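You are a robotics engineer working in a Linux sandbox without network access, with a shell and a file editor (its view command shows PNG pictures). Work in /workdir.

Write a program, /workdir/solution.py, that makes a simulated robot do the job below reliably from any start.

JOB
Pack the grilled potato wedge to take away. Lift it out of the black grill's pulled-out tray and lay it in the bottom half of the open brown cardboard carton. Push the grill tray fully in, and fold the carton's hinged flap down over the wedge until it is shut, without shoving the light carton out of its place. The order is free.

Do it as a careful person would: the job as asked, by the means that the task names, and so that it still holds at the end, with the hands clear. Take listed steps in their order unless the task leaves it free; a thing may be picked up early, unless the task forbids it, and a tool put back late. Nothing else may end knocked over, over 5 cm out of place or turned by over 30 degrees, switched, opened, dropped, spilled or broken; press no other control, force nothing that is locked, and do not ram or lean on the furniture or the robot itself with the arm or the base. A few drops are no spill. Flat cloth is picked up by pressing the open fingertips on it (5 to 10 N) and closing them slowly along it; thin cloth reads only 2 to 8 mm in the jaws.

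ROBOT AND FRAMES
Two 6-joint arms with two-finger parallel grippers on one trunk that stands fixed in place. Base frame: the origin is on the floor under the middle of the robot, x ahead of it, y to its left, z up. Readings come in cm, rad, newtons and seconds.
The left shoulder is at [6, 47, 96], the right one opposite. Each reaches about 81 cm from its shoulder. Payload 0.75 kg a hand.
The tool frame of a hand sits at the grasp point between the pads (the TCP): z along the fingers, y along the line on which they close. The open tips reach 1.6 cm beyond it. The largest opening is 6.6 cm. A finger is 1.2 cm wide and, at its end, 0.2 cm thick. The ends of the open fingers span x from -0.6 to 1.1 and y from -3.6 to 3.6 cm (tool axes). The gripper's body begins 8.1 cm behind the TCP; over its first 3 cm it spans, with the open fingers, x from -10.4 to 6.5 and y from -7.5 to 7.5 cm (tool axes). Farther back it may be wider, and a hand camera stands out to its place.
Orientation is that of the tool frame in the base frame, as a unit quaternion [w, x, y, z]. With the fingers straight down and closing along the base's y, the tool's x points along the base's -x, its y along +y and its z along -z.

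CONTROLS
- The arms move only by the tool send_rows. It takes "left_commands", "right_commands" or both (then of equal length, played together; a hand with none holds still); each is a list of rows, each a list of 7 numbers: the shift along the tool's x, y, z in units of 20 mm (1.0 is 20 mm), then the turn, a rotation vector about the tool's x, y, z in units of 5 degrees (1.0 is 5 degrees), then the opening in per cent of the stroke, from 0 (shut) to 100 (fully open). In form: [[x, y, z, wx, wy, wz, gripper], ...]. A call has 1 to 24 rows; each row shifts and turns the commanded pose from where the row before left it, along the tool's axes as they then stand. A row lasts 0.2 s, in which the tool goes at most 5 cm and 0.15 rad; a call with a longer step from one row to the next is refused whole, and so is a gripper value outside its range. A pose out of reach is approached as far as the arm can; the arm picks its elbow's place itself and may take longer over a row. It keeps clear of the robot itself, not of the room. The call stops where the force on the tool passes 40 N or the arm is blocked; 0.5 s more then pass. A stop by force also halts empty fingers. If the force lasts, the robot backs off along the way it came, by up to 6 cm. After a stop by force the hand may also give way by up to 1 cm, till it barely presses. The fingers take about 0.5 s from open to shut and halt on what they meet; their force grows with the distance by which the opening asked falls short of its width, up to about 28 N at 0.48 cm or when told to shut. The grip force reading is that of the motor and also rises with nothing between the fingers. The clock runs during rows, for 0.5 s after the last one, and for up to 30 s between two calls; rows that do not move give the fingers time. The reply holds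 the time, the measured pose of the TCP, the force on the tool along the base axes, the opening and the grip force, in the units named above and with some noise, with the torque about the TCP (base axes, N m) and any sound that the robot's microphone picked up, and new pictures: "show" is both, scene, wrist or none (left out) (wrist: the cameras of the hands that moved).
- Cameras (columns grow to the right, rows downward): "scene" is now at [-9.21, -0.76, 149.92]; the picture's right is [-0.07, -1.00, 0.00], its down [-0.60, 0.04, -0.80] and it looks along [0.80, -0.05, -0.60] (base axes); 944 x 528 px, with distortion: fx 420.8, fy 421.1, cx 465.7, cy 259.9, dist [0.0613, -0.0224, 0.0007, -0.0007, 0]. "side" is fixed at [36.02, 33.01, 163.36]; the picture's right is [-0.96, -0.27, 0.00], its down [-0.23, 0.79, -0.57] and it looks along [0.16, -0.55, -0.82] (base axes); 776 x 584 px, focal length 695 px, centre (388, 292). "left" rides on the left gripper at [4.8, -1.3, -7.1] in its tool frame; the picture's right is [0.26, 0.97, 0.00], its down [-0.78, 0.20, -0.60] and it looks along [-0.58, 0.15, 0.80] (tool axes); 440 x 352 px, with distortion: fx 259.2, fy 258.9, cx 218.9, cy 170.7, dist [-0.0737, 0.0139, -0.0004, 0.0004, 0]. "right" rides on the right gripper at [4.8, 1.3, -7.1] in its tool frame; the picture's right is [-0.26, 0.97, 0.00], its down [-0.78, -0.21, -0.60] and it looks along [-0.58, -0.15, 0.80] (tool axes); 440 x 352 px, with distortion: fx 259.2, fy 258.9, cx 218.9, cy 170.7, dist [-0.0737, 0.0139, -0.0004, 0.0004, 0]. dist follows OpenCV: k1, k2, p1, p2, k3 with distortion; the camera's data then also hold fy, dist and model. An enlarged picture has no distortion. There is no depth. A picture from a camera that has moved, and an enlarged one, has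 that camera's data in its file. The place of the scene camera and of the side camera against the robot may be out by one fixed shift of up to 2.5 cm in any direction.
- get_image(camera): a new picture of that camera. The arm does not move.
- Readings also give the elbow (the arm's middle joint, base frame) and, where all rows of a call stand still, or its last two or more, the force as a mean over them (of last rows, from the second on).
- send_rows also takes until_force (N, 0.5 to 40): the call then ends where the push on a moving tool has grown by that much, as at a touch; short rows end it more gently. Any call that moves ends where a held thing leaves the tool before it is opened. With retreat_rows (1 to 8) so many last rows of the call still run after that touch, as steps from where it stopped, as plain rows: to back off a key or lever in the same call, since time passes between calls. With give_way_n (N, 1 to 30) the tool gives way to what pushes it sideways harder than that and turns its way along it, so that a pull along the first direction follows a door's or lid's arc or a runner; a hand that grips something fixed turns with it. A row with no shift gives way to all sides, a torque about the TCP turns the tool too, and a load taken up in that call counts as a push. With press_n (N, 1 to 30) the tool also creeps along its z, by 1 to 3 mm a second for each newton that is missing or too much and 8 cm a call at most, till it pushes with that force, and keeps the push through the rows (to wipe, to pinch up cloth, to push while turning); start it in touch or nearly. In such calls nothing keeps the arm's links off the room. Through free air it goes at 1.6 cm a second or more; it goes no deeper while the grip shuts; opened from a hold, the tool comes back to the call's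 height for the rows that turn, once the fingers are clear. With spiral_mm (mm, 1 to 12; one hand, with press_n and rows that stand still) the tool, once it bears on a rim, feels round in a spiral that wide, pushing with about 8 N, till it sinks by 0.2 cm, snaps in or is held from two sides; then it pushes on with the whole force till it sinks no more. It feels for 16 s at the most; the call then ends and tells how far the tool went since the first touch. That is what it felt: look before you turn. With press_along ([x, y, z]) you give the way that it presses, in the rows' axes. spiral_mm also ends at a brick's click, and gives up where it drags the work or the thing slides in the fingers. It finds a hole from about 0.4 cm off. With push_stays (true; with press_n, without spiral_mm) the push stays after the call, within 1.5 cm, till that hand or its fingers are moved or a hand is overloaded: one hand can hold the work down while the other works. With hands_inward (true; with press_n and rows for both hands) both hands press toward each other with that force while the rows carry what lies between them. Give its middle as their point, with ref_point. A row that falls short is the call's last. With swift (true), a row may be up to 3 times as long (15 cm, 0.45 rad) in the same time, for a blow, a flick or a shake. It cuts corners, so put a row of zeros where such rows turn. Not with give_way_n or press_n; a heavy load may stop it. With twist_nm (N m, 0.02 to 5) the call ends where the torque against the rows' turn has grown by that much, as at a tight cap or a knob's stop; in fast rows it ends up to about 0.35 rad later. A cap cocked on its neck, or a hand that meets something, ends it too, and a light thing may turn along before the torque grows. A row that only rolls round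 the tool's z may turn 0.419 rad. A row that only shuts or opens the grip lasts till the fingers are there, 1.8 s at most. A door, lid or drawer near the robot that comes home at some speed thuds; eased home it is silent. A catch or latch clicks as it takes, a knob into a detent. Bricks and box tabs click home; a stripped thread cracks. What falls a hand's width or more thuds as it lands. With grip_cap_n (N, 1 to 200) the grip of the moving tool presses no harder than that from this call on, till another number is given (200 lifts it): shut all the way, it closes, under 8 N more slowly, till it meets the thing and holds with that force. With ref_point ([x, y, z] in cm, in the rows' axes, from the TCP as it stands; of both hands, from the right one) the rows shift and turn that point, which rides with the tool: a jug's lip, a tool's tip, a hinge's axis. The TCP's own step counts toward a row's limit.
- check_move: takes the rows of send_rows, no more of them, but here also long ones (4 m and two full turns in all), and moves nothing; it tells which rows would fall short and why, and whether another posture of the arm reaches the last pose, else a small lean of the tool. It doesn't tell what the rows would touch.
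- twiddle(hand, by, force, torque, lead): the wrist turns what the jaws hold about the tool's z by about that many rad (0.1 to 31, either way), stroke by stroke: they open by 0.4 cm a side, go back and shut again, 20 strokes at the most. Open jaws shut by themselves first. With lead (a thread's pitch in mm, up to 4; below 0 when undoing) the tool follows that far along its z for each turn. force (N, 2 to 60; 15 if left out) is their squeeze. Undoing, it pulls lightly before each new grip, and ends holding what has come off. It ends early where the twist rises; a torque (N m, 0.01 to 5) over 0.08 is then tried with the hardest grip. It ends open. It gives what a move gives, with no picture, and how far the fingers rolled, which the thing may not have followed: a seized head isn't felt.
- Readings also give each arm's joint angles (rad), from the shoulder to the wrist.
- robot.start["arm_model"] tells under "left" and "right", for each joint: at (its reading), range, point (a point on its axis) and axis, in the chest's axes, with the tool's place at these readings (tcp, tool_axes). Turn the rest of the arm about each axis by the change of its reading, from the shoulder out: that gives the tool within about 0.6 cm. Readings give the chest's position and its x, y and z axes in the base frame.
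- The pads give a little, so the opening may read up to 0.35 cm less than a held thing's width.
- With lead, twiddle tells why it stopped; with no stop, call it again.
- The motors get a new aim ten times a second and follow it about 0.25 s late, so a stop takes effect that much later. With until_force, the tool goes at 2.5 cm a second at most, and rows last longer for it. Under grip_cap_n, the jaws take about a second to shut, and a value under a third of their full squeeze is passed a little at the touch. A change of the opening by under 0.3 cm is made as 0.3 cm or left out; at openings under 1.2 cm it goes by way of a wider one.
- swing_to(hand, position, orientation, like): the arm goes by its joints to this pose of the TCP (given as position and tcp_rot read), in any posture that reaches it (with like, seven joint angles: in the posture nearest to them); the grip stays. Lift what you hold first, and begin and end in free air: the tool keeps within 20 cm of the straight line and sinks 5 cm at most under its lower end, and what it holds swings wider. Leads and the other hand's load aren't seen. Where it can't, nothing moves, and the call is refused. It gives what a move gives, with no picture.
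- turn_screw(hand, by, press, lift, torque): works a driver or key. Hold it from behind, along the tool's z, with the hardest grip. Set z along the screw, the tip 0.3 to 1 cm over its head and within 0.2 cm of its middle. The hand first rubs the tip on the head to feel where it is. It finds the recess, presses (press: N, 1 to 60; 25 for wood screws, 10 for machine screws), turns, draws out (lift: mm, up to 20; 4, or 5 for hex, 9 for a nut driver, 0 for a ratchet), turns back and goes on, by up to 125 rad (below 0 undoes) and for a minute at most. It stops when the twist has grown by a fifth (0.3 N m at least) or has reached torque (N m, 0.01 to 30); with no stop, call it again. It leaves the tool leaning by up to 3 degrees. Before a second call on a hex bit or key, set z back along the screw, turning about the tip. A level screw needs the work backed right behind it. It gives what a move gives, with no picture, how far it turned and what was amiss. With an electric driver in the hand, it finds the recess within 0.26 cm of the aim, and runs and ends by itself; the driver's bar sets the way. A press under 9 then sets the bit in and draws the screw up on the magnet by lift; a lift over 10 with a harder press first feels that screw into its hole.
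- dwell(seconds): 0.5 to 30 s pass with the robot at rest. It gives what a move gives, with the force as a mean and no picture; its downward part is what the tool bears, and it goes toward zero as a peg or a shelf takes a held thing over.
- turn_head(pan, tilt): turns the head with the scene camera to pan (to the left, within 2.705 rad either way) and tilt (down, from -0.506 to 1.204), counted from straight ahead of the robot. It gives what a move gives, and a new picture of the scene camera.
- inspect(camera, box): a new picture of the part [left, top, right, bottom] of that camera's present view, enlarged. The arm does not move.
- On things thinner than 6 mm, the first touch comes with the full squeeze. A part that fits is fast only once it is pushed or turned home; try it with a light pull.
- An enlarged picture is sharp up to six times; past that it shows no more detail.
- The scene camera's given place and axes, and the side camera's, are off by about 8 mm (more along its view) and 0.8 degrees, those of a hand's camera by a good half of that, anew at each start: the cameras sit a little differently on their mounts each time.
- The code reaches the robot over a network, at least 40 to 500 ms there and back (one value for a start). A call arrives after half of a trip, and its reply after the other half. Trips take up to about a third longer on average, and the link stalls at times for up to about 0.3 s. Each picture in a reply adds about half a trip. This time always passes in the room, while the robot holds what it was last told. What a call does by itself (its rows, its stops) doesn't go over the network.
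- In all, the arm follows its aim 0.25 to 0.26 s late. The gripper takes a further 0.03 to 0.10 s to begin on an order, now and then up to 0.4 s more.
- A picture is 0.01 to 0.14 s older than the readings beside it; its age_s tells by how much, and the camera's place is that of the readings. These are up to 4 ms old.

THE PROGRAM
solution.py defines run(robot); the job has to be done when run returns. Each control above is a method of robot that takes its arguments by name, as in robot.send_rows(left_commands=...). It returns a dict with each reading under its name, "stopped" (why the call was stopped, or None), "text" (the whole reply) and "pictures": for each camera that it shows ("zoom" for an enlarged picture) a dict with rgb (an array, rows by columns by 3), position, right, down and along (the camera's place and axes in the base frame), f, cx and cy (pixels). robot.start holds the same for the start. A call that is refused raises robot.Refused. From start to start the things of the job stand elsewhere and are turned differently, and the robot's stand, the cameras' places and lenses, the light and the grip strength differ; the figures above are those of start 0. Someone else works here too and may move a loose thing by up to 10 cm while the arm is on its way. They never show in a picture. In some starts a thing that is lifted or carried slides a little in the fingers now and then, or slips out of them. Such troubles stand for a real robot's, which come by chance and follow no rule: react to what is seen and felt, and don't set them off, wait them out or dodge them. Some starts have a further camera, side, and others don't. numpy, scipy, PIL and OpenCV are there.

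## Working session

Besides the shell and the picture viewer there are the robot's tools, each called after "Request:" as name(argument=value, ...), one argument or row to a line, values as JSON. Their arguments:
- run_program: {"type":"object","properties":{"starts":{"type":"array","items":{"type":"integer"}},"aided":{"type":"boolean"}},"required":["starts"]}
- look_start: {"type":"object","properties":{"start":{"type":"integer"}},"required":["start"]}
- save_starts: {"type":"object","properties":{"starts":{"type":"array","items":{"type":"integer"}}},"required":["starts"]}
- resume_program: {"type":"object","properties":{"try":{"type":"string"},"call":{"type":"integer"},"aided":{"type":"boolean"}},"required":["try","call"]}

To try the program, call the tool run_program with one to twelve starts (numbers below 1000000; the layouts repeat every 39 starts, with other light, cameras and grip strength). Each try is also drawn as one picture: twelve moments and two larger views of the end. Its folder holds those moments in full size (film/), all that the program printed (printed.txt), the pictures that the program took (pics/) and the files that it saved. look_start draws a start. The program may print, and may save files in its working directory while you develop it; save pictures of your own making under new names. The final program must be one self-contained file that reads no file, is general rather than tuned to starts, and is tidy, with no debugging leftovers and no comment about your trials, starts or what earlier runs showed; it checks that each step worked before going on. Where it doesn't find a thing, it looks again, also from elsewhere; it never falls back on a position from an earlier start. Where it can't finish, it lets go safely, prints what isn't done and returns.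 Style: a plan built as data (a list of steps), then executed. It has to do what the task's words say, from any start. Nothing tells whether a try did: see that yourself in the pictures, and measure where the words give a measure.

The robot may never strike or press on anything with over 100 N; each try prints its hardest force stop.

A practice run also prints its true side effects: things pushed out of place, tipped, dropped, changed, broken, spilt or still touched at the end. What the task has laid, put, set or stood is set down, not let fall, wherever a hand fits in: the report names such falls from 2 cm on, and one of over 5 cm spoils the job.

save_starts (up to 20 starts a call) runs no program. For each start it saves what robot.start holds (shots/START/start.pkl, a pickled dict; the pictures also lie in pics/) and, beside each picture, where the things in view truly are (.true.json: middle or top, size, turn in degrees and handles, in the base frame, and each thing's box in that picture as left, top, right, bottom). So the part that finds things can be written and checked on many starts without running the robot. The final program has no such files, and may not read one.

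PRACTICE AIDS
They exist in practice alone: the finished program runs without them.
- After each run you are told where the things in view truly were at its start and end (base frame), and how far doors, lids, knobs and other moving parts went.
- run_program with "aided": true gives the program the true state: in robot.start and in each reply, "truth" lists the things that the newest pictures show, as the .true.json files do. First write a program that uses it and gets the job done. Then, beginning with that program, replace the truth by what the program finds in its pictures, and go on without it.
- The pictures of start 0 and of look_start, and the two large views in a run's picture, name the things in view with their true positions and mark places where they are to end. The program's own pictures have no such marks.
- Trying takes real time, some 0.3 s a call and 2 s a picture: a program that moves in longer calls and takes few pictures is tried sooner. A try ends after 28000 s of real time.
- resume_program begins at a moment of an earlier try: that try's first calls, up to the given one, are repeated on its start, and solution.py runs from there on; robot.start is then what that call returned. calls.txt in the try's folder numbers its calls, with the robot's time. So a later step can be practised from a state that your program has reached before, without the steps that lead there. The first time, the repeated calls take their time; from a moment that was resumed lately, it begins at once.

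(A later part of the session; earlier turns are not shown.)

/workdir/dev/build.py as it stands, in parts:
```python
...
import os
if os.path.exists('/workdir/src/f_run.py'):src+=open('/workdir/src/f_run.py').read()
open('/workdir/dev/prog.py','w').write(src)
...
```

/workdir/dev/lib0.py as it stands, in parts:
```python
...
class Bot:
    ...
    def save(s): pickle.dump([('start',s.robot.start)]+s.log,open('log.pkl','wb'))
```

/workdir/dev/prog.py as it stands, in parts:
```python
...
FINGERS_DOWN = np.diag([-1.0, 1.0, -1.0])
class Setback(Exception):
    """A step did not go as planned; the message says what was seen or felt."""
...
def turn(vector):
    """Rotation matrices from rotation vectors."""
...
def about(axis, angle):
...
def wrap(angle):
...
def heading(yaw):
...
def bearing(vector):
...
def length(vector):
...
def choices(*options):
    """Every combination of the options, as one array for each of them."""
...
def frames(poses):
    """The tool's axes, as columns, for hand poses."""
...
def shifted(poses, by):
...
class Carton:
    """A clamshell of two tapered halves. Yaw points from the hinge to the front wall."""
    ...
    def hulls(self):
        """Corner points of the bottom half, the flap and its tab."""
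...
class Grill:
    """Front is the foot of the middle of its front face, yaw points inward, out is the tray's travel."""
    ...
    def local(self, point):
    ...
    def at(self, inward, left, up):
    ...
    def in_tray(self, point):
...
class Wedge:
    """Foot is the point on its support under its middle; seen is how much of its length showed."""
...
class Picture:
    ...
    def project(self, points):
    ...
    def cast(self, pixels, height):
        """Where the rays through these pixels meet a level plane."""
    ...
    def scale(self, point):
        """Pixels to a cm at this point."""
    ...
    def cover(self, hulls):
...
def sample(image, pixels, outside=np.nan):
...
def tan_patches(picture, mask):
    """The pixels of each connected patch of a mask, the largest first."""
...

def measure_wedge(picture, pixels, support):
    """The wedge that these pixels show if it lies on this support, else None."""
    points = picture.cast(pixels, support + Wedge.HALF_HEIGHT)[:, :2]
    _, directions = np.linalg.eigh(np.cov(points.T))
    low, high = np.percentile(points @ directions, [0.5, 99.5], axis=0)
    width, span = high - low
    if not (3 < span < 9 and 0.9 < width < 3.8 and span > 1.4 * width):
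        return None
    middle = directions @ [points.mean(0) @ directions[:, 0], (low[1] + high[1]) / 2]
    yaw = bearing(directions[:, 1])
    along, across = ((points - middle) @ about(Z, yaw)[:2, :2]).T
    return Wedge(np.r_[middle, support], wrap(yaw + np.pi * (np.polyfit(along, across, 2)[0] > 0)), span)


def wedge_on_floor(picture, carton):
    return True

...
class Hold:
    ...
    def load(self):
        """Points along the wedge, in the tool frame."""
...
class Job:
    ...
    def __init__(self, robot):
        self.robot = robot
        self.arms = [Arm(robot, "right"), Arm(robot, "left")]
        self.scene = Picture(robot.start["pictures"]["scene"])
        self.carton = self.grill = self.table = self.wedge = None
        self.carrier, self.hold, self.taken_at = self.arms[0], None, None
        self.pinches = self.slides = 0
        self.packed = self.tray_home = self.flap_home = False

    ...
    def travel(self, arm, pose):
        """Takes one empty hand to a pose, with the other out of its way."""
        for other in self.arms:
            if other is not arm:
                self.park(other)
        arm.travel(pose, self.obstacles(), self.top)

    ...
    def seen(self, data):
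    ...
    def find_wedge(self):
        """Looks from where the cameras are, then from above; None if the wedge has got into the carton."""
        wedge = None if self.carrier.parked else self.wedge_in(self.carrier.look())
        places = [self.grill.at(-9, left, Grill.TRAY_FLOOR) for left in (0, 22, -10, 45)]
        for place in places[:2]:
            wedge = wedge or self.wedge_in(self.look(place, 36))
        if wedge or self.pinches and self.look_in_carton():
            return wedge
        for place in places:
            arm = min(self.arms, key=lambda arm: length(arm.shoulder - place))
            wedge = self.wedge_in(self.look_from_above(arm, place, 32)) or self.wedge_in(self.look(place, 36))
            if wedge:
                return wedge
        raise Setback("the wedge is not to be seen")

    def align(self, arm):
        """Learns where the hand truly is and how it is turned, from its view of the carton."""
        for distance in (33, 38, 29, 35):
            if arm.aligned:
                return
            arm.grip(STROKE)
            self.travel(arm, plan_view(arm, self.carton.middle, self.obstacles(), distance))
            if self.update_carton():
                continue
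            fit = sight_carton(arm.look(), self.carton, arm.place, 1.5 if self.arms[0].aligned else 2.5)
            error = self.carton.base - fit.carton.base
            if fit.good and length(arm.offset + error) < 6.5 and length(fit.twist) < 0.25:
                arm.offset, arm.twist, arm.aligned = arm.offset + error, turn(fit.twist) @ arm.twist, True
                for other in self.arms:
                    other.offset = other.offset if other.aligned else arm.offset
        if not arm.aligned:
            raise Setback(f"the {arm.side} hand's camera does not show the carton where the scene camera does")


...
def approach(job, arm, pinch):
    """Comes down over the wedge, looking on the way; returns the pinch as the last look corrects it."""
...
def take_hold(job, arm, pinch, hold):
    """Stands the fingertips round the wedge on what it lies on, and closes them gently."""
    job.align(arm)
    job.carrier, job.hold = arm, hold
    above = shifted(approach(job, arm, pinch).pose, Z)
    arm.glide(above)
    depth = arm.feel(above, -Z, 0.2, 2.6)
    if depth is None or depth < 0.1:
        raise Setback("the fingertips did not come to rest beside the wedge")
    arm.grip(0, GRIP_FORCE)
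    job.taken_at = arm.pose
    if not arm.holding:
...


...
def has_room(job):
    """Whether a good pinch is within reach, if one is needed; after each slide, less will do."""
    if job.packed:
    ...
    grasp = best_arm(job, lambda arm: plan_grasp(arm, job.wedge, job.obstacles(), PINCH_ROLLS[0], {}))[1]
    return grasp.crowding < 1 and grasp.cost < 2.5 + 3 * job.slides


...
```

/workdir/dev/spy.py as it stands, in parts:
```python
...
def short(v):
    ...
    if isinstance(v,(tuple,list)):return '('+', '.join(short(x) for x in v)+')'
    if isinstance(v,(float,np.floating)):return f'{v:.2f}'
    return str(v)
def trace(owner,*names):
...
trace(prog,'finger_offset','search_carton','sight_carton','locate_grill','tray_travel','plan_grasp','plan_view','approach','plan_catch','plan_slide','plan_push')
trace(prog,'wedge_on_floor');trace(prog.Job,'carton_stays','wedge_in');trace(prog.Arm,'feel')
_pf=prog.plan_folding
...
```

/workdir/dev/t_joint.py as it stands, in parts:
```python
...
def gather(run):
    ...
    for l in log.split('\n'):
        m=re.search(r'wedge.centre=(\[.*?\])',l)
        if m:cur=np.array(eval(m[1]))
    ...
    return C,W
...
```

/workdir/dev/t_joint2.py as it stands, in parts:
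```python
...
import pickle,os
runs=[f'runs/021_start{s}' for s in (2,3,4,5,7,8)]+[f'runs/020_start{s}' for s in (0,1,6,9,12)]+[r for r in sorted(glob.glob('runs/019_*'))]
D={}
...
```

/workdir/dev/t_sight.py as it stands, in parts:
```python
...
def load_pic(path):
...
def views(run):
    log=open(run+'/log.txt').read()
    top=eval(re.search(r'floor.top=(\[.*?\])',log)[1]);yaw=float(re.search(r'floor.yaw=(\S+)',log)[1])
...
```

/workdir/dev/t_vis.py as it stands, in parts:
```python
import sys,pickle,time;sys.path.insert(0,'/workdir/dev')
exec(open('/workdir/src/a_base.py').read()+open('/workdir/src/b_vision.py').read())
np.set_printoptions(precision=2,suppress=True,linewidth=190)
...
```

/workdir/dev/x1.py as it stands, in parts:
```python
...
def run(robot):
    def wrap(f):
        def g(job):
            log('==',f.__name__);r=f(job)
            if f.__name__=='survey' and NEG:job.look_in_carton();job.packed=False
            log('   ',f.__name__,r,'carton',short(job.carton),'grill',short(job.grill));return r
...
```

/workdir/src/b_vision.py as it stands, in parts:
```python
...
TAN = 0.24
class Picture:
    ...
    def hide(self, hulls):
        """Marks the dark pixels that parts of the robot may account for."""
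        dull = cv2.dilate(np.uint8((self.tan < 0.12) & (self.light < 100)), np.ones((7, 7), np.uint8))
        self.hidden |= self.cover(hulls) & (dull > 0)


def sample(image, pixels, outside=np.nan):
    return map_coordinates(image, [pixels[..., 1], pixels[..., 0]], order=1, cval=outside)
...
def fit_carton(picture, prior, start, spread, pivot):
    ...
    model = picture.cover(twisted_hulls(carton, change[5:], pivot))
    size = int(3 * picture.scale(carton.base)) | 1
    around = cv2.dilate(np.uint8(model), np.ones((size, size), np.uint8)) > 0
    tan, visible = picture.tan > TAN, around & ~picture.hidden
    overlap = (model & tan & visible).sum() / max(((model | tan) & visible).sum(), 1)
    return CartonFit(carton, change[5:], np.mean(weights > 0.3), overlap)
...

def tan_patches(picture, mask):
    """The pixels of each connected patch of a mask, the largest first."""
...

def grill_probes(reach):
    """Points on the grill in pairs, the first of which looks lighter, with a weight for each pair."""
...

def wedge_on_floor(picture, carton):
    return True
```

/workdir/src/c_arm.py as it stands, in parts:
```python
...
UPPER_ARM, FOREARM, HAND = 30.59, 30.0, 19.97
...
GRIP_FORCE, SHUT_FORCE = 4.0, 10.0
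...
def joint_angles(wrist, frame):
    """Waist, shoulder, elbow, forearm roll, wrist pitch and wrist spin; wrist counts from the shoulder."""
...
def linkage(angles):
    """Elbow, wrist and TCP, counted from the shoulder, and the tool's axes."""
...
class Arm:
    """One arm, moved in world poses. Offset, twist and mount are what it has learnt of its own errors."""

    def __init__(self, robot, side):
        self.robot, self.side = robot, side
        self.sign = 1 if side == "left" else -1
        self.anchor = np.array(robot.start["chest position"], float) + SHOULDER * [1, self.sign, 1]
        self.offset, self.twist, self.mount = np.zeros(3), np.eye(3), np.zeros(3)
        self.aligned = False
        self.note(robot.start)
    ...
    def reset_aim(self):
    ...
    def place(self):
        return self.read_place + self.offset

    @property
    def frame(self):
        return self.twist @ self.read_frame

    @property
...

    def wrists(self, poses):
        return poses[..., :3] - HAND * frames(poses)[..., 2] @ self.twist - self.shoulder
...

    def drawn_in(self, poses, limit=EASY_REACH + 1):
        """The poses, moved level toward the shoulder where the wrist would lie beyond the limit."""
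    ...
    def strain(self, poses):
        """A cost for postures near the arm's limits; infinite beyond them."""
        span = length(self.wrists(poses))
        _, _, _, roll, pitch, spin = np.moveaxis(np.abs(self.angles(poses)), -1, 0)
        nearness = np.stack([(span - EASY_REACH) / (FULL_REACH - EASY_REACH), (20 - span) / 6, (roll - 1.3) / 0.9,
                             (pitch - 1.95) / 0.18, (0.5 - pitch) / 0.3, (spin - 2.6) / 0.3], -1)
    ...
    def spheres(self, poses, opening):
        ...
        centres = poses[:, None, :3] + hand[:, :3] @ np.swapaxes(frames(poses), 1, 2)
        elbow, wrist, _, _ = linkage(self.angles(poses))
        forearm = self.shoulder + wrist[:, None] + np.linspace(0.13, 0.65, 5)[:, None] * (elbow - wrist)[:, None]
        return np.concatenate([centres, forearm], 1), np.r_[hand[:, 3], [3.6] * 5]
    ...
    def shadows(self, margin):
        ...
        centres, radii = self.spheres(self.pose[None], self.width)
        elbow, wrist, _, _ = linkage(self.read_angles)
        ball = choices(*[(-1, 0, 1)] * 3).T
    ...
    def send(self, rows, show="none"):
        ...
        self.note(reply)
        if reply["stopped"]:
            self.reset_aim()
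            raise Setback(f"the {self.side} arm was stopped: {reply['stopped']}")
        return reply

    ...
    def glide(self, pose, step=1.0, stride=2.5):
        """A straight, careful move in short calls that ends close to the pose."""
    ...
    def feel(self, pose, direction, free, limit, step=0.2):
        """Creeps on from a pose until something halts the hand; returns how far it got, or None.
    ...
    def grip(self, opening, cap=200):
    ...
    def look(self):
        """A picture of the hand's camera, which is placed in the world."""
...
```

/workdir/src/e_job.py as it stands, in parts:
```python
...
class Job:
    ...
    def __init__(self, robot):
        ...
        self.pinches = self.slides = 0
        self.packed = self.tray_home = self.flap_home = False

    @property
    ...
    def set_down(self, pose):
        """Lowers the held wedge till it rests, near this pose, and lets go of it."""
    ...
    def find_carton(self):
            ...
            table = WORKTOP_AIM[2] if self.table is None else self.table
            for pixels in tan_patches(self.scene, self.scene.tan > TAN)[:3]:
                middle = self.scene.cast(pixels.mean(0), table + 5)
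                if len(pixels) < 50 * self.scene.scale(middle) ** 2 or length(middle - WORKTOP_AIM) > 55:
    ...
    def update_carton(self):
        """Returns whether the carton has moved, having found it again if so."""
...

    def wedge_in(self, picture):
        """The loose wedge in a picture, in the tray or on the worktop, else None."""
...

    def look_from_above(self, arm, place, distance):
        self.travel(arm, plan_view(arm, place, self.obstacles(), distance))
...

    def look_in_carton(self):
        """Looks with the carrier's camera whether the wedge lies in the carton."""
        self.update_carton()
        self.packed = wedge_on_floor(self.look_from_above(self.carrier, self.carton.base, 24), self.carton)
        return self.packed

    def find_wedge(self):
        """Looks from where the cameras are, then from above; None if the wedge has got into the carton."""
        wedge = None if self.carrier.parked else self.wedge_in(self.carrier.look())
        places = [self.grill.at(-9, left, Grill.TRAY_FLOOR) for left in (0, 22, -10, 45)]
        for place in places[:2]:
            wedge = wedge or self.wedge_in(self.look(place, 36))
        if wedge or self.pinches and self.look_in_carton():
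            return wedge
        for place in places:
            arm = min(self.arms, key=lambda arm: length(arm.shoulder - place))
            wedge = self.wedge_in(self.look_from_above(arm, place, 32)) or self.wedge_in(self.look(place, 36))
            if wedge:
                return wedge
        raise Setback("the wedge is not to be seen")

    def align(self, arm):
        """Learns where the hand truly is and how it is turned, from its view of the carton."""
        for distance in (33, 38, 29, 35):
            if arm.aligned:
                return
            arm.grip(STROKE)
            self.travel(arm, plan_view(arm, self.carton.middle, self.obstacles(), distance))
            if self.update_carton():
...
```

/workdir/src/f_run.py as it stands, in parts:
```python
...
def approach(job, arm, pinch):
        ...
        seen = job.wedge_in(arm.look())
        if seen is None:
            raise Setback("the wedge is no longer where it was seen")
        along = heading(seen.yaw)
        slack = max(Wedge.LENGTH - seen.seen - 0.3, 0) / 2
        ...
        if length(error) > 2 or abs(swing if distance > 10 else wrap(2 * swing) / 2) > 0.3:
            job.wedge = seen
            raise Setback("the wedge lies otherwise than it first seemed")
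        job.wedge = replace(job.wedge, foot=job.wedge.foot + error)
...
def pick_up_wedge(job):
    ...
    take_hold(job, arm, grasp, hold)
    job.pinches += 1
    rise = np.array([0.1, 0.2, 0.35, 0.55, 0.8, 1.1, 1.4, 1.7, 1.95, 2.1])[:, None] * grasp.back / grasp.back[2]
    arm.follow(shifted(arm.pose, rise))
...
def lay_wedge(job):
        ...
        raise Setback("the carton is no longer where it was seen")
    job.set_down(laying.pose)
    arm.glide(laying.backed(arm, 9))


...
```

View /tmp/m.png

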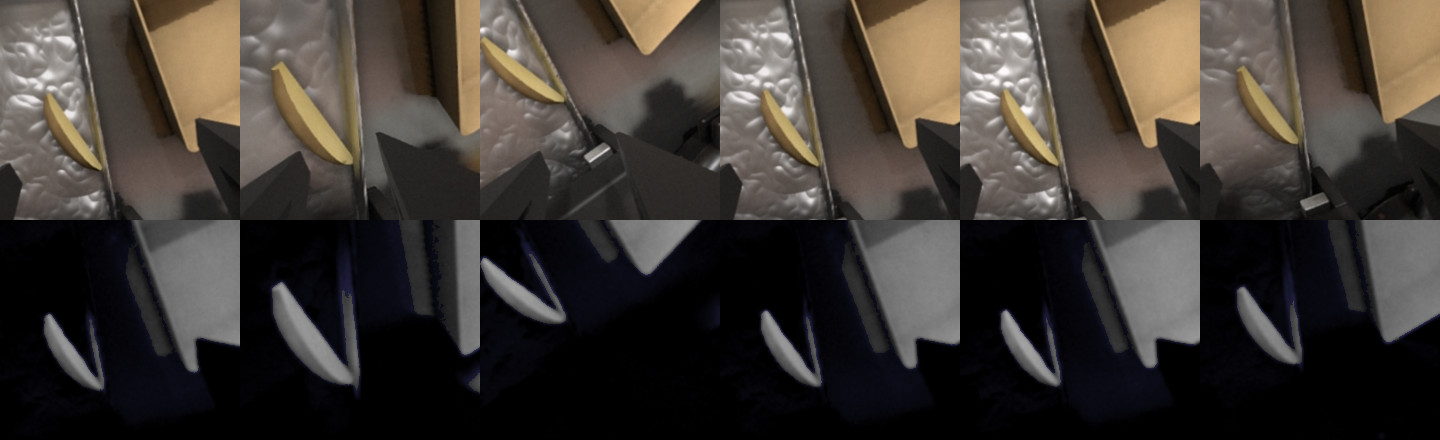

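```bash
cd /workdir; cp dev/prog.py dev/prog_old.py; python3 - <<'EOF'
b=open('src/b_vision.py').read()
old=b[b.index('def measure_wedge('):b.index('    low, high = np.percentile(points @ directions')]
new='''def measure_wedge(picture, pixels, support):
    """The wedge that these pixels show if it lies on this support, else None.

    What lies off the axis of the patch's thick part is a reflection in the tray's wall.
    """
    patch = np.zeros(picture.hidden.shape, np.uint8)
    patch[pixels[:, 1], pixels[:, 0]] = 1
    weights = cv2.distanceTransform(patch, cv2.DIST_L2, 5)[pixels[:, 1], pixels[:, 0]].astype(float) ** 4
    points = picture.cast(pixels, support + Wedge.HALF_HEIGHT)[:, :2]
    _, directions = np.linalg.eigh(np.cov(points.T, aweights=weights))
    near = np.abs((points - np.average(points, 0, weights)) @ directions[:, 0]) < 1.4
    if near.mean() < 0.65:
        return None
    points = points[near]
    _, directions = np.linalg.eigh(np.cov(points.T))
'''
b=b.replace(old,new)
open('src/b_vision.py','w').write(b)

c=open('src/c_arm.py').read()
c=c.replace('''    """One arm, moved in world poses. Offset, twist and mount are what it has learnt of its own errors."""
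''','''    """One arm, moved in world poses.

    It learns the shift from its readings to the world (offset), the errors in its joints' zeros (bias)
    and how far its camera sits from the stated place (mount).
    """
''')
c=c.replace('''        self.offset, self.twist, self.mount = np.zeros(3), np.eye(3), np.zeros(3)
''','''        self.offset, self.bias, self.mount = np.zeros(3), np.zeros(6), np.zeros(3)
''')
c=c.replace('''        return self.read_place + self.offset
''','''        return self.shoulder + linkage(self.read_angles + self.bias)[2]
''').replace('''        return self.twist @ self.read_frame
''','''        return linkage(self.read_angles + self.bias)[3]
''')
old=c[c.index('    def wrists(self, poses):'):c.index('    def drawn_in(')]
new='''    def calibrate(self, place, frame):
        """Explains where the hand was seen to be, with errors that are small at the fingertips in usual postures."""
        usual = joint_angles(choices(np.linspace(27, 54, 4), [0], [9]).T, FINGERS_DOWN)

        def misfit(errors):
            bias, offset = errors[:6], errors[6:]
            _, _, reach, axes = linkage(self.read_angles + bias)
            return np.r_[(self.anchor + offset + reach - place) / 0.25,
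                         Rotation.from_matrix(axes @ frame.T).as_rotvec() / 0.008,
                         (linkage(usual + bias)[2] - linkage(usual)[2]).ravel() / 1.4, bias / 0.045, offset / 1.7]

        self.bias, self.offset = np.split(least_squares(misfit, np.zeros(9)).x, [6])
        self.aligned = True

    def wrists(self, poses):
        return poses[..., :3] - HAND * frames(poses)[..., 2] - self.shoulder

    def angles(self, poses):
        """The joint angles for the poses, as the motors will read them."""
        return joint_angles(self.wrists(poses), frames(poses)) - self.bias

    def unwound(self, poses):
        """The same poses, with the yaw that the wrist reaches without passing its end stop."""
        poses, angles = np.array(poses, float), self.angles(poses)
        centre = angles[..., 0] - wrap(angles[..., 5])
        poses[..., 3] = centre + wrap(poses[..., 3] - centre)
        return poses

'''
c=c.replace(old,new)
c=c.replace('''        span = length(self.wrists(poses))
        _, _, _, roll, pitch, spin = np.moveaxis(np.abs(self.angles(poses)), -1, 0)
''','''        _, _, elbow, roll, pitch, spin = np.moveaxis(np.abs(self.angles(poses)), -1, 0)
        span = (UPPER_ARM + FOREARM) * np.cos(elbow / 2)
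''')
c=c.replace('linkage(self.angles(poses))\n','linkage(self.angles(poses) + self.bias)\n').replace('elbow, wrist, _, _ = linkage(self.read_angles)','elbow, wrist, _, _ = linkage(self.read_angles + self.bias)')
c=c.replace('''        if reply["stopped"]:
            self.reset_aim()
            raise Setback(f"the {self.side} arm was stopped: {reply['stopped']}")
''','''        if reply["stopped"] or "out of reach" in reply["text"]:
            self.reset_aim()
            raise Setback(f"the {self.side} arm was stopped: {reply['stopped'] or 'out of reach'}")
''')
open('src/c_arm.py','w').write(c)

e=open('src/e_job.py').read()
old=e[e.index("                arm.offset, arm.twist, arm.aligned ="):e.index("                for other in self.arms:\n                    other.offset")]
e=e.replace(old,"                arm.calibrate(arm.place + error, turn(fit.twist) @ arm.frame)\n")
old=e[e.index("        wedge = None if self.carrier.parked"):e.index("        if wedge or self.pinches")]
new='''        places = [self.grill.at(-9, left, Grill.TRAY_FLOOR) for left in (0, 22, -10, 45)]
        pictures = [self.look(place, 36) for place in places[:2]] + [self.carrier.look()]
        wedge = max(filter(None, map(self.wedge_in, pictures[::-1])), key=lambda seen: min(seen.seen, 6), default=None)
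'''
e=e.replace(old,new)
e=e.replace("self.pinches = self.slides = 0","self.pinches = self.slides = self.misses = 0")
open('src/e_job.py','w').write(e)

f=open('src/f_run.py').read()
old=f[f.index("    above = shifted(approach(job, arm, pinch).pose, Z)"):f.index("    arm.grip(0, GRIP_FORCE)")]
new='''    pose = approach(job, arm, pinch).pose
    arm.glide(shifted(pose, 1.5 * Z))
    depth = arm.feel(pose, -Z, -0.8, 3)
    if depth is None or depth < -0.9 - 0.3 * job.misses:
        job.misses += 1
        raise Setback("the fingertips did not come to rest beside the wedge")
'''
f=f.replace(old,new)
f=f.replace('''    """Whether a good pinch is within reach, if one is needed; after each slide, less will do."""''','''    """Whether a good pinch is within reach, if one is needed; less will do after a slide than after a miss."""''')
f=f.replace("grasp.cost < 2.5 + 3 * job.slides","grasp.cost < max(2.5 + 3 * job.slides - job.misses, 1.5)")
open('src/f_run.py','w').write(f)
EOF
python3 dev/build.py x1.py; grep -n "twist" src/c_arm.py src/d_plan.py src/e_job.py src/f_run.py
cat > /tmp/a.py <<'EOF'
import sys;sys.path.insert(0,'/workdir/dev')
from t_sight import *
import prog_old
n=0;big=[]
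for run in sorted(glob.glob('runs/02[01]_*')):
  for f in sorted(glob.glob(run+'/pics/*_right.png')+glob.glob(run+'/pics/*_zoom.png')):
    p=load_pic(f)
    for px in tan_patches(p,p.tan>0.21):
        if not 0.25<np.median(p.tan[px[:,1],px[:,0]])<.5:continue
        a=prog_old.measure_wedge(p,px,82.);b=measure_wedge(p,px,82.)
        if a is None and b is None:continue
        n+=1
        if a is None or b is None or length(a.foot-b.foot)>.15 or abs(wrap(a.yaw-b.yaw))>.05:
            print(f[5:16],f[-13:-4],a and (a.foot[:2],round(float(a.yaw),2),round(float(a.seen),1)),b and (b.foot[:2],round(float(b.yaw),2),round(float(b.seen),1)),int(np.median(p.yellow[px[:,1],px[:,0]])))
print(n)
EOF
python3 /tmp/a.py | sed 's/array//g' | awk '{print}' | (head -50; tail -1)
```

```text
src/e_job.py:194:            if fit.good and length(arm.offset + error) < 6.5 and length(fit.twist) < 0.25:
src/e_job.py:195:                arm.calibrate(arm.place + error, turn(fit.twist) @ arm.frame)
020_start0/ 000_right None (([43.89, -2.53]), 1.4, 6.2) 35
020_start0/ 022_right None (([71.76, 53.63]), -2.19, 8.0) 23
020_start0/ 024_right None (([71.96, 53.58]), -2.16, 8.1) 24
020_start0/ /026_zoom (([ 27.82, -21.13]), -1.61, 7.9) (([ 27.54, -21.11]), -1.71, 7.9) 47
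020_start0/ 038_right (([57.9 , -3.79]), 1.41, 5.5) (([57.84, -3.93]), 1.5, 5.2) 15
020_start0/ /143_zoom (([ 27.9, -19.4]), 1.57, 4.5) (([ 27.82, -19.23]), 1.44, 4.2) 46
020_start0/ /172_zoom (([ 27.26, -19.6 ]), 1.76, 6.3) (([ 27.16, -19.49]), 1.73, 6.0) 45
020_start1/ /009_zoom None (([ 25.73, -19.93]), -1.59, 8.6) 38
020_start1/ /009_zoom None (([57.68, 10.22]), -3.04, 8.8) 35
020_start1/ /017_zoom None (([ 25.7 , -19.88]), -1.59, 8.6) 39
020_start1/ 018_right None (([55.3 ,  5.57]), 0.39, 6.9) 29
020_start1/ /019_zoom None (([ 25.71, -19.9 ]), -1.59, 8.5) 39
020_start1/ 020_right None (([55.36,  5.52]), -2.76, 6.9) 27
020_start1/ /052_zoom None (([ 25.72, -19.9 ]), -1.59, 8.5) 39
020_start1/ /056_zoom None (([ 25.71, -19.9 ]), -1.59, 8.5) 39
020_start1/ /124_zoom None (([ 25.71, -19.91]), -1.59, 8.5) 38
020_start1/ /132_zoom None (([ 25.71, -19.91]), -1.59, 8.5) 39
020_start1/ /132_zoom None (([58.  , 10.16]), -3.1, 8.8) 37
020_start1/ /150_zoom None (([ 25.71, -19.92]), -1.59, 8.5) 39
020_start1/ /150_zoom None (([57.68, 10.22]), 0.12, 8.8) 39
020_start12 /198_zoom (([45.65,  7.05]), -0.08, 8.5) (([45.25,  7.06]), -0.06, 7.7) 28
020_start6/ /009_zoom None (([51.62,  8.42]), 0.04, 7.5) 35
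020_start6/ /019_zoom None (([51.64,  8.28]), 0.09, 7.4) 35
020_start6/ 020_right None (([53.21,  5.79]), -2.58, 7.2) 28
020_start6/ 020_right (([69.16, 77.56]), -1.45, 4.0) (([69.25, 77.63]), -1.34, 4.0) 25
020_start6/ /021_zoom None (([51.62,  8.31]), 0.09, 7.4) 35
020_start6/ 022_right None (([53.25,  5.8 ]), -2.57, 7.3) 27
020_start6/ /054_zoom None (([51.62,  8.3 ]), 0.09, 7.4) 35
020_start6/ /058_zoom None (([51.73,  8.25]), 0.06, 7.7) 34
020_start6/ /123_zoom None (([51.63,  8.29]), 0.06, 7.7) 35
020_start6/ /129_zoom None (([51.67,  8.29]), 0.07, 7.5) 34
020_start6/ /146_zoom None (([52.09,  8.13]), -0.04, 8.7) 35
020_start9/ 023_right None (([51.  , 63.55]), -0.07, 5.9) 23
021_start2/ 029_right (([55.16,  5.65]), 0.8, 5.4) (([55.08,  5.68]), -2.44, 5.5) 32
021_start2/ 031_right (([55.14,  5.62]), 0.79, 5.5) (([55.07,  5.62]), -2.5, 5.5) 35
021_start2/ 122_right (([55.15,  5.44]), -2.41, 5.4) (([55.11,  5.42]), -2.53, 5.4) 31
021_start3/ /018_zoom None (([48.48, 11.27]), -0.02, 7.9) 38
021_start3/ /020_zoom (([48.83, 11.27]), -0.07, 8.5) (([48.65, 11.32]), -0.04, 8.2) 38
021_start3/ /027_zoom None (([48.12, 10.37]), 3.14, 7.4) 35
021_start3/ /055_zoom None (([49.  , 10.43]), -0.03, 8.8) 36
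021_start3/ /120_zoom None (([49.02, 10.43]), -0.03, 8.9) 37
021_start4/ /010_zoom (([48.15,  7.7 ]), -0.02, 8.8) (([47.11,  7.82]), 0.08, 6.8) 34
021_start4/ /018_zoom (([48.14,  7.68]), 0.01, 8.5) (([47.05,  7.81]), 0.15, 6.3) 26
021_start4/ /020_zoom (([48.11,  7.69]), 0.01, 8.5) (([47.03,  7.82]), 0.16, 6.3) 26
021_start4/ /057_zoom (([48.04,  7.65]), -0.01, 8.4) (([47.16,  7.76]), 0.1, 6.6) 32
021_start4/ /124_zoom (([48.27,  7.61]), -0.05, 8.9) (([47.16,  7.78]), 0.08, 6.7) 33
021_start4/ /130_zoom None (([47.2 ,  7.76]), 0.07, 6.8) 34
021_start4/ /149_zoom (([47.82,  7.63]), 0.01, 9.0) (([46.87,  7.74]), 0.13, 7.1) 37
021_start5/ /009_zoom None (([52.8 ,  8.28]), 0.04, 8.6) 36
021_start5/ 020_right None (([51.95,  4.25]), 0.12, 8.2) 29
407
```

```bash
cd /workdir; cat > dev/t_junk.py <<'EOF'
import sys;sys.path.insert(0,'/workdir/dev')
from t_sight import *
def arr(s):return np.array([float(v) for v in s.split()])
def patches(run):
    log=open(run+'/log.txt').read();true,w,_=views(run)
    m=re.search(r'survey None carton Carton\(\[(.*?)\], (\S+), (\S+)\) grill Grill\(\[(.*?)\], (\S+), (\S+)\)',log)
    carton=Carton(arr(m[1]),float(m[2]),float(m[3]));grill=Grill(arr(m[4]),float(m[5]),float(m[6]));sh=carton.base-true.base
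    W=np.array([eval(k) for k in re.findall(r'wedge.centre=(\[.*?\])',log)])+sh
    for f in sorted(glob.glob(run+'/pics/*_right.png')+glob.glob(run+'/pics/*_zoom.png')):
        p=load_pic(f)
        if 'right' in f:p.origin=p.origin+sh
        size=int(1.2*p.scale(carton.middle).clip(1,40))|1
        cov=cv2.dilate(np.uint8(p.cover(carton.hulls())),np.ones((size,size),np.uint8))>0
        for px in tan_patches(p,(p.tan>0.21)&~cov):
            tan,yel=(np.median(im[px[:,1],px[:,0]]) for im in(p.tan,p.yellow))
            floor=grill.front[2]+2;it=grill.in_tray(p.cast(px.mean(0),floor+.6));wd=measure_wedge(p,px,floor if it else floor-2)
            if wd and .25<tan<.5 and (it or grill.local(wd.foot)[0]<3):
                mk=np.zeros(cov.shape,np.uint8);mk[px[:,1],px[:,0]]=1
                k=max(2,int(.3*p.scale(wd.foot)));ring=(cv2.dilate(mk,np.ones((2*k+3,)*2,np.uint8))>0)&~(cv2.dilate(mk,np.ones((2*k-1,)*2,np.uint8))>0)
                yield f,length(W[:,:2]-wd.foot[:2]).min()<3.5,it,tan,yel,np.percentile(p.yellow[ring],65)/yel,wd.seen,np.median(p.light[px[:,1],px[:,0]])
R=[r for run in sorted(glob.glob('runs/02[01]_*')+glob.glob('runs/019_*')) if 'survey None carton' in open(run+'/log.txt').read() for r in patches(run)]
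T=np.array([r[3:] for r in R if r[1]]);print(len(T),'true pct\n',np.percentile(T,[0,2,10,50,90,98,100],axis=0))
for r in R:
    if not r[1] and r[4]>22:print(r[0][5:16],r[0][-13:-4],r[2],np.array(r[3:]))
EOF
python3 dev/t_junk.py | awk 'NR<10 || !seen[$1 $3 substr($5,1,2)]++' | head -60
```

```text
182 true pct
 [[  0.26  26.94   0.03   3.34  61.66]
 [  0.27  29.15   0.05   3.51  70.34]
 [  0.29  37.07   0.07   5.22  97.25]
 [  0.31  46.89   0.12   6.66 131.39]
 [  0.33  63.91   0.2    7.75 193.16]
 [  0.34  70.16   0.29   8.42 221.29]
 [  0.34  71.85   0.47   8.85 230.75]]
020_start0/ 000_right True [  0.29  39.56   0.16   5.79 114.21]
020_start0/ 024_right False [  0.27  37.09   0.86   8.62 117.94]
020_start1/ /009_zoom False [ 0.36 38.88  0.05  8.75 86.14]
021_start3/ 026_right False [  0.28  47.76   1.04   7.85 138.14]
021_start7/ 045_right False [  0.26  33.3    0.18   5.1  107.52]
```

```bash
cd /workdir; cat > dev/t_floor.py <<'EOF'
import sys,glob,pickle;sys.path.insert(0,'/workdir/dev')
from prog import *
from PIL import Image
def items(pat='runs/02[1-9]*/floor_*.pkl'):
    for f in sorted(glob.glob(pat)):
        p,c,w,fl=pickle.load(open(f,'rb'))
        yield f,p,c,length(np.array(w['centre'])-fl['top'])<5 if w and fl else None
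def rect(p,c,img,half=6,n=120):
    g=np.linspace(-half,half,n);u,v=np.meshgrid(g,g)
    px=p.project(c.base+np.stack([u,v,0*u+.6],-1)@c.axes.T).astype(np.float32)
    return cv2.remap(img,px[...,0],px[...,1],cv2.INTER_LINEAR)
if __name__=='__main__':
    cols=[]
    for f,p,c,inside in items():
        im=rect(p,c,p.rgb).astype(np.float32);s=cv2.GaussianBlur(im,(0,0),1.0)+4
        hue=np.log(s[...,1]/s[...,0]);hue-=np.median(hue);sat=np.log(s[...,2]/s[...,1]);sat-=np.median(sat)
        L=np.log(s[...,1]);g=np.hypot(cv2.Sobel(L,cv2.CV_32F,1,0),cv2.Sobel(L,cv2.CV_32F,0,1))/8
        g3=lambda a:np.dstack([np.clip(a,0,255)]*3)
        cols.append(np.vstack([im,g3(128+hue*1500),g3(128+sat*600),g3(g*4000)]));print(f[5:],inside)
    Image.fromarray(np.hstack(cols).astype(np.uint8)).save('/tmp/m.png')
EOF
python3 dev/t_floor.py | tr '\n' ' '
```

```text
021_start2/floor_025.pkl False 021_start2/floor_102.pkl True 021_start3/floor_022.pkl False 021_start3/floor_066.pkl True 021_start4/floor_019.pkl False 021_start4/floor_068.pkl True 021_start5/floor_021.pkl False 021_start5/floor_064.pkl True 021_start7/floor_019.pkl False 021_start8/floor_020.pkl False 021_start8/floor_074.pkl True 
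```

View /tmp/m.png

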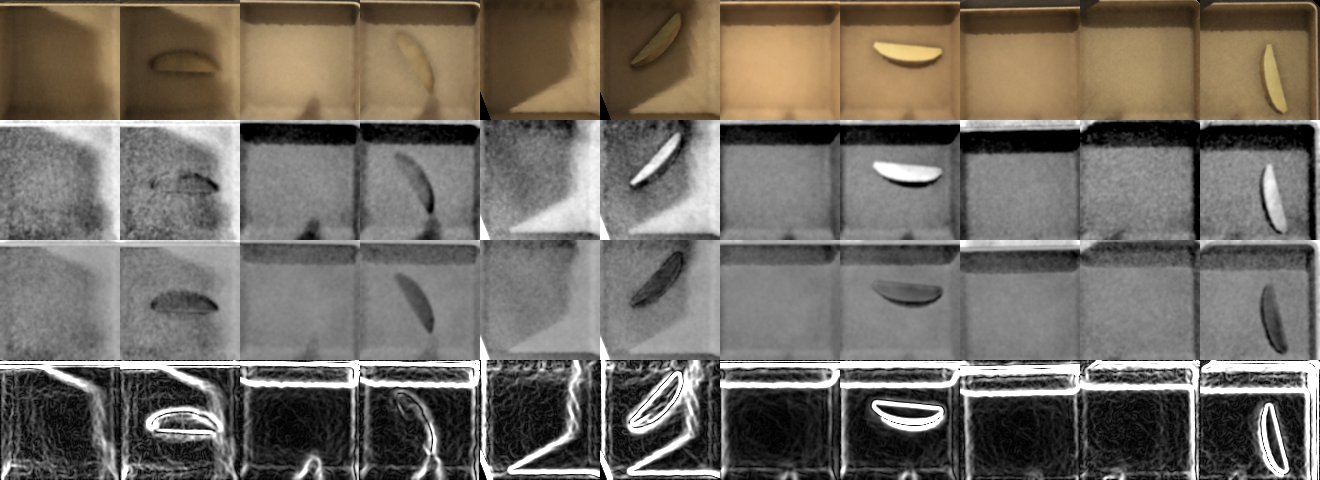

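```bash
cd /workdir; cat > /tmp/a.py <<'EOF'
import sys;sys.path.insert(0,'/workdir/dev')
from t_floor import *
def score(picture,carton,k,flank=1.7,hl=2.0):
    red,green,blue=np.moveaxis(np.log(cv2.GaussianBlur(np.float32(picture.rgb),(0,0),0.2*picture.scale(carton.base))+4),-1,0)
    pale=blue-green-k*(green-red)
    x,y,yaw=choices(np.arange(-4.5,4.6,.3),np.arange(-4.5,4.6,.3),np.arange(16)*np.pi/16)
    spines=np.c_[x,y,0*x+Wedge.HALF_HEIGHT][:,None]+np.linspace(-hl,hl,5)[:,None]*heading(yaw)[:,None]
    keep=np.abs(spines[...,:2]).max((1,2))<5
    spines,across=spines[keep],heading(yaw[keep]+np.pi/2)[:,None]
    l,m,r=(sample(pale,picture.project(carton.base+(spines+s*flank*across)@carton.axes.T)) for s in(1,0,-1))
    return np.sort(np.nan_to_num(np.minimum(l,r)-m),1)[:,1].max()
for f,p,c,inside in items():print(f[5:],inside,np.round([score(p,c,k) for k in(0,.4,.8,1.2)],3))
EOF
python3 /tmp/a.py
```

```text
021_start2/floor_025.pkl False [0.019 0.013 0.012 0.012]
021_start2/floor_102.pkl True [0.067 0.062 0.055 0.048]
021_start3/floor_022.pkl False [0.074 0.04  0.011 0.011]
021_start3/floor_066.pkl True [0.095 0.081 0.071 0.057]
021_start4/floor_019.pkl False [0.017 0.015 0.012 0.021]
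021_start4/floor_068.pkl True [0.116 0.13  0.159 0.194]
021_start5/floor_021.pkl False [0.078 0.04  0.01  0.01 ]
021_start5/floor_064.pkl True [0.092 0.091 0.125 0.16 ]
021_start7/floor_019.pkl False [0.114 0.075 0.044 0.019]
021_start8/floor_020.pkl False [0.092 0.061 0.028 0.011]
021_start8/floor_074.pkl True [0.11  0.13  0.149 0.168]
```

```bash
cd /workdir; python3 - <<'EOF'
b=open('src/b_vision.py').read()
old=b[b.index('def tan_patches('):b.index('def grill_probes(')]
new='''def patches(mask):
    """The connected patches of a mask, the largest first."""
    count, labels, stats, _ = cv2.connectedComponentsWithStats(np.uint8(mask))
    order = 1 + np.argsort(-stats[1:count, cv2.CC_STAT_AREA])
    return [labels == k for k in order[:12] if stats[k, cv2.CC_STAT_AREA] >= 15]


def pixels_of(patch):
    return np.argwhere(patch)[:, ::-1]


'''
b=b.replace(old,new)
b=b.replace('''def sample(image, pixels, outside=np.nan):''','''def grown(mask, by):
    return cv2.dilate(np.uint8(mask), np.ones((2 * int(by) + 1,) * 2, np.uint8)) > 0


def sample(image, pixels, outside=np.nan):''')
b=b.replace('''        dull = cv2.dilate(np.uint8((self.tan < 0.12) & (self.light < 100)), np.ones((7, 7), np.uint8))
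        self.hidden |= self.cover(hulls) & (dull > 0)
''','''        self.hidden |= self.cover(hulls) & grown((self.tan < 0.12) & (self.light < 100), 3)
''')
b=b.replace('''    size = int(3 * picture.scale(carton.base)) | 1
    around = cv2.dilate(np.uint8(model), np.ones((size, size), np.uint8)) > 0
    tan, visible = picture.tan > TAN, around & ~picture.hidden
''','''    tan, visible = picture.tan > TAN, grown(model, np.clip(1.5 * picture.scale(carton.base), 1, 60)) & ~picture.hidden
''')
b=b[:b.index('def measure_wedge(')]+'''def measure_wedge(picture, patch, support):
    """The wedge that this patch shows if it lies on this support, else None.

    What lies off the axis of the patch's thick part is a reflection in the tray's wall.
    """
    weights = cv2.distanceTransform(np.uint8(patch), cv2.DIST_L2, 5)[patch].astype(float) ** 4
    points = picture.cast(pixels_of(patch), support + Wedge.HALF_HEIGHT)[:, :2]
    _, directions = np.linalg.eigh(np.cov(points.T, aweights=weights))
    near = np.abs((points - np.average(points, 0, weights)) @ directions[:, 0]) < 1.4
    if near.mean() < 0.65:
        return None
    points = points[near]
    _, directions = np.linalg.eigh(np.cov(points.T))
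    low, high = np.percentile(points @ directions, [0.5, 99.5], axis=0)
    width, span = high - low
    if not (3 < span < 8.6 and width > 0.9 and span > 1.4 * width):
        return None
    middle = directions @ [points.mean(0) @ directions[:, 0], (low[1] + high[1]) / 2]
    yaw = bearing(directions[:, 1])
    along, across = ((points - middle) @ about(Z, yaw)[:2, :2]).T
    return Wedge(np.r_[middle, support], wrap(yaw + np.pi * (np.polyfit(along, across, 2)[0] > 0)), span)


def loose_wedges(picture, carton, grill):
    """What may be the wedge, in the tray or on the worktop; the likeliest first."""
    near_carton = grown(picture.cover(carton.hulls()), np.clip(0.6 * picture.scale(carton.middle), 1, 20))
    table, floor, found = grill.front[2], grill.front[2] + Grill.TRAY_FLOOR, []
    for patch in patches((picture.tan > 0.21) & ~near_carton):
        yellow, around = np.median(picture.yellow[patch]), picture.yellow[grown(patch, 5) & ~grown(patch, 2)]
        if not 0.25 < np.median(picture.tan[patch]) < 0.45 or np.mean(around > 0.55 * yellow) > 0.35:
            continue
        in_tray = grill.in_tray(picture.cast(pixels_of(patch).mean(0), floor + Wedge.HALF_HEIGHT))
        wedge = measure_wedge(picture, patch, floor if in_tray else table)
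        if wedge and (in_tray or yellow > 26 and grill.local(wedge.foot)[0] < 3):
            found.append((yellow * (1.5 if in_tray else 1), wedge))
    return [wedge for _, wedge in sorted(found, key=lambda entry: -entry[0])]


def floor_mark(picture, carton):
    """How clearly something of the wedge's shape is less blue than the carton's floor on both its sides.

    A shadow shifts the hue as well, and so vanishes for one of the mixes.
    """
    blurred = cv2.GaussianBlur(np.float32(picture.rgb), (0, 0), 0.2 * picture.scale(carton.base))
    red, green, blue = np.moveaxis(np.log(blurred + 4), -1, 0)
    x, y, yaw = choices(*[np.arange(-4.5, 4.6, 0.3)] * 2, np.arange(16) * np.pi / 16)
    spines = np.c_[x, y, 0 * x + Wedge.HALF_HEIGHT][:, None] + np.linspace(-2, 2, 5)[:, None] * heading(yaw)[:, None]
    inside = np.abs(spines[..., :2]).max((1, 2)) < Carton.FLOOR - 0.5
    flanks = np.multiply.outer([-1.7, 0, 1.7], heading(yaw[inside] + np.pi / 2)[:, None])
    pixels = picture.project(carton.base + (spines[inside] + flanks) @ carton.axes.T)
    tints = np.array([sample(blue - green - mix * (green - red), pixels) for mix in (0.5, 0.9, 1.3)])
    contrast = np.nan_to_num(tints[:, ::2] - tints[:, 1:2]).min((0, 1))
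    return np.sort(contrast, 1)[:, 1].max()
'''
open('src/b_vision.py','w').write(b)

e=open('src/e_job.py').read()
e=e.replace('''            for pixels in tan_patches(self.scene, self.scene.tan > TAN)[:3]:
''','''            for pixels in map(pixels_of, patches(self.scene.tan > TAN)[:3]):
''')
old=e[e.index('    def wedge_in(self, picture):'):e.index('    def look_from_above(')]
e=e.replace(old,'''    def wedge_in(self, picture, passed_over=()):
        """The loose wedge in a picture, if there is one apart from the places to pass over."""
        return next((wedge for wedge in loose_wedges(picture, self.carton, self.grill)
                     if all(length(wedge.foot - place) > 2.5 for place in passed_over)), None)

''')
old=e[e.index('    def look_in_carton(self):'):e.index('    def align(')]
e=e.replace(old,'''    def look_in_carton(self):
        """Looks whether the wedge lies in the carton; a fainter mark will do once it was felt to rest there."""
        self.update_carton()
        for distance in (24, 29):
            mark = floor_mark(self.look_from_above(self.carrier, self.carton.base, distance), self.carton)
            self.packed = mark > (0.018 if self.laid else 0.032)
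            if self.packed:
                break
        return self.packed

    def find_wedge(self):
        """Looks from where the cameras are, then from above; None if the wedge has got into the carton."""
        places = [self.grill.at(-9, left, Grill.TRAY_FLOOR) for left in (0, 22, -10, 45)]
        pictures = [self.carrier.look()] + [self.look(place, 36) for place in places[:2]]
        sightings = filter(None, [self.wedge_in(picture, self.mirages) for picture in pictures])
        wedge = max(sightings, key=lambda wedge: min(wedge.seen, 6), default=None)
        if wedge or self.pinches and self.look_in_carton():
            return wedge
        self.update_carton()
        for place in places:
            arm = min(self.arms, key=lambda arm: length(arm.shoulder - place))
            wedge = (self.wedge_in(self.look_from_above(arm, place, 32))
                     or self.wedge_in(self.look(place, 36), self.mirages))
            if wedge:
                return wedge
        raise Setback("the wedge is not to be seen")

''')
e=e.replace("        self.packed = self.tray_home = self.flap_home = False\n","        self.mirages = []\n        self.laid = self.packed = self.tray_home = self.flap_home = False\n")
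open('src/e_job.py','w').write(e)
f=open('src/f_run.py').read()
f=f.replace('''        if seen is None:
            raise''','''        if seen is None:
            job.mirages.append(job.wedge.foot)
            raise''')
f=f.replace('''    job.set_down(laying.pose)
''','''    job.set_down(laying.pose)
    job.laid = True
''')
f=f.replace('''    job.pinches += 1
''','''    job.pinches, job.laid = job.pinches + 1, False
''')
f=f.replace('''            job.wedge = seen
            raise''','''            raise''')
open('src/f_run.py','w').write(f)
x=open('dev/x1.py').read().replace('wedge_on_floor','floor_mark').replace("job.look_in_carton();job.packed=False","prog.floor_mark(job.look_from_above(job.carrier,job.carton.base,24),job.carton)")
open('dev/x1.py','w').write(x)
s=open('dev/spy.py').read().replace("trace(prog,'wedge_on_floor')","trace(prog,'floor_mark')").replace("f'{v:.2f}'","f'{v:.2f}' if abs(v)>.2 else f'{v:.3f}'")
open('dev/spy.py','w').write(s)
EOF
python3 dev/build.py x1.py; cat > /tmp/a.py <<'EOF'
import sys;sys.path.insert(0,'/workdir/dev')
from t_floor import *
print([(inside,round(float(floor_mark(p,c)),3)) for f,p,c,inside in items()])
EOF
python3 /tmp/a.py; cat > dev/t_junk.py <<'EOF'
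import sys;sys.path.insert(0,'/workdir/dev')
from t_sight import *
def arr(s):return np.array([float(v) for v in s.split()])
n=0
for run in sorted(glob.glob(sys.argv[1])):
    log=open(run+'/log.txt').read();true,w,_=views(run)
    m=re.search(r'survey None carton Carton\(\[(.*?)\], (\S+), (\S+)\) grill Grill\(\[(.*?)\], (\S+), (\S+)\)',log)
    if not m:continue
    carton=Carton(arr(m[1]),float(m[2]),float(m[3]));grill=Grill(arr(m[4]),float(m[5]),float(m[6]));sh=carton.base-true.base
    W=np.array([eval(k) for k in re.findall(r'wedge.centre=(\[.*?\])',log)])+sh
    for f in sorted(glob.glob(run+'/pics/*_right.png')+glob.glob(run+'/pics/*_zoom.png')):
        p=load_pic(f)
        if 'right' in f:p.origin=p.origin+sh
        for wd in loose_wedges(p,carton,grill):
            if length(W[:,:2]-wd.foot[:2]).min()<3.5:n+=1
            else:print(f[5:16],f[-13:-4],wd)
print(n)
EOF
python3 dev/t_junk.py 'runs/0[12][019]_*' 2>&1 | tail -20 | cut -c1-200
```

```text
[(np.False_, 0.006), (np.True_, 0.047), (np.False_, 0.007), (np.True_, 0.053), (np.False_, 0.005), (np.True_, 0.138), (np.False_, 0.003), (np.True_, 0.099), (np.False_, 0.012), (np.False_, 0.004), (np.True_, 0.135)]
020_start0/ 000_right Wedge(foot=array([ 51.47, -26.13,  79.3 ]), yaw=np.float64(2.253707840467719), seen=np.float64(5.794956226463334))
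020_start0/ /026_zoom Wedge(foot=array([ 30.31, -22.51,  77.3 ]), yaw=np.float64(1.4223010600951058), seen=np.float64(8.473729263419237))
020_start0/ /143_zoom Wedge(foot=array([ 30.64, -20.48,  77.3 ]), yaw=np.float64(1.4192987189476272), seen=np.float64(4.45934597889986))
020_start0/ /150_zoom Wedge(foot=array([ 31.04, -20.29,  77.3 ]), yaw=np.float64(1.4476325264916987), seen=np.float64(3.961441861738315))
020_start0/ /172_zoom Wedge(foot=array([ 27.5 , -19.45,  77.3 ]), yaw=np.float64(-1.6918019125278683), seen=np.float64(6.419684755796725))
020_start0/ /172_zoom Wedge(foot=array([ 29.93, -20.75,  77.3 ]), yaw=np.float64(1.7316650791812114), seen=np.float64(6.437891271420053))
021_start7/ 045_right Wedge(foot=array([ 36.42, -16.33,  78.13]), yaw=np.float64(-3.0134772139159858), seen=np.float64(5.0990190783882205))
021_start7/ 057_right Wedge(foot=array([ 38.17, -16.66,  78.13]), yaw=np.float64(-3.01435979493378), seen=np.float64(4.363073690295032))
021_start7/ 068_right Wedge(foot=array([ 38.36, -16.92,  78.13]), yaw=np.float64(-3.0236368253561094), seen=np.float64(6.012533025650981))
021_start7/ 071_right Wedge(foot=array([ 37.38, -16.59,  78.13]), yaw=np.float64(-3.0416292872514012), seen=np.float64(6.730659641494853))
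021_start7/ 096_right Wedge(foot=array([ 38.18, -16.72,  78.13]), yaw=np.float64(-3.0276831216200817), seen=np.float64(5.53733778511365))
021_start7/ 099_right Wedge(foot=array([ 37.37, -16.65,  78.13]), yaw=np.float64(-3.023478071409842), seen=np.float64(6.391835180759372))
021_start7/ 117_right Wedge(foot=array([ 39.49, -16.47,  78.13]), yaw=np.float64(-3.0179071266522546), seen=np.float64(6.365292749441274))
021_start7/ 122_right Wedge(foot=array([ 38.65, -16.59,  78.13]), yaw=np.float64(-3.031337117660893), seen=np.float64(6.937597804714763))
021_start7/ 137_right Wedge(foot=array([ 39.96, -16.77,  78.13]), yaw=np.float64(-3.012764168468438), seen=np.float64(6.662198499682745))
021_start7/ 146_right Wedge(foot=array([ 35.62, -15.38,  78.13]), yaw=np.float64(-3.1008708526984217), seen=np.float64(5.47305944893715))
021_start7/ 148_right Wedge(foot=array([ 35.8 , -15.4 ,  78.13]), yaw=np.float64(-3.080775786755149), seen=np.float64(5.036156315427398))
021_start7/ 237_right Wedge(foot=array([39.06, -4.9 , 78.13]), yaw=np.float64(1.8231430771343966), seen=np.float64(8.352616980693982))
021_start7/ 273_right Wedge(foot=array([39.14, -5.42, 78.13]), yaw=np.float64(1.797146263697222), seen=np.float64(7.301468057567828))
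181
```

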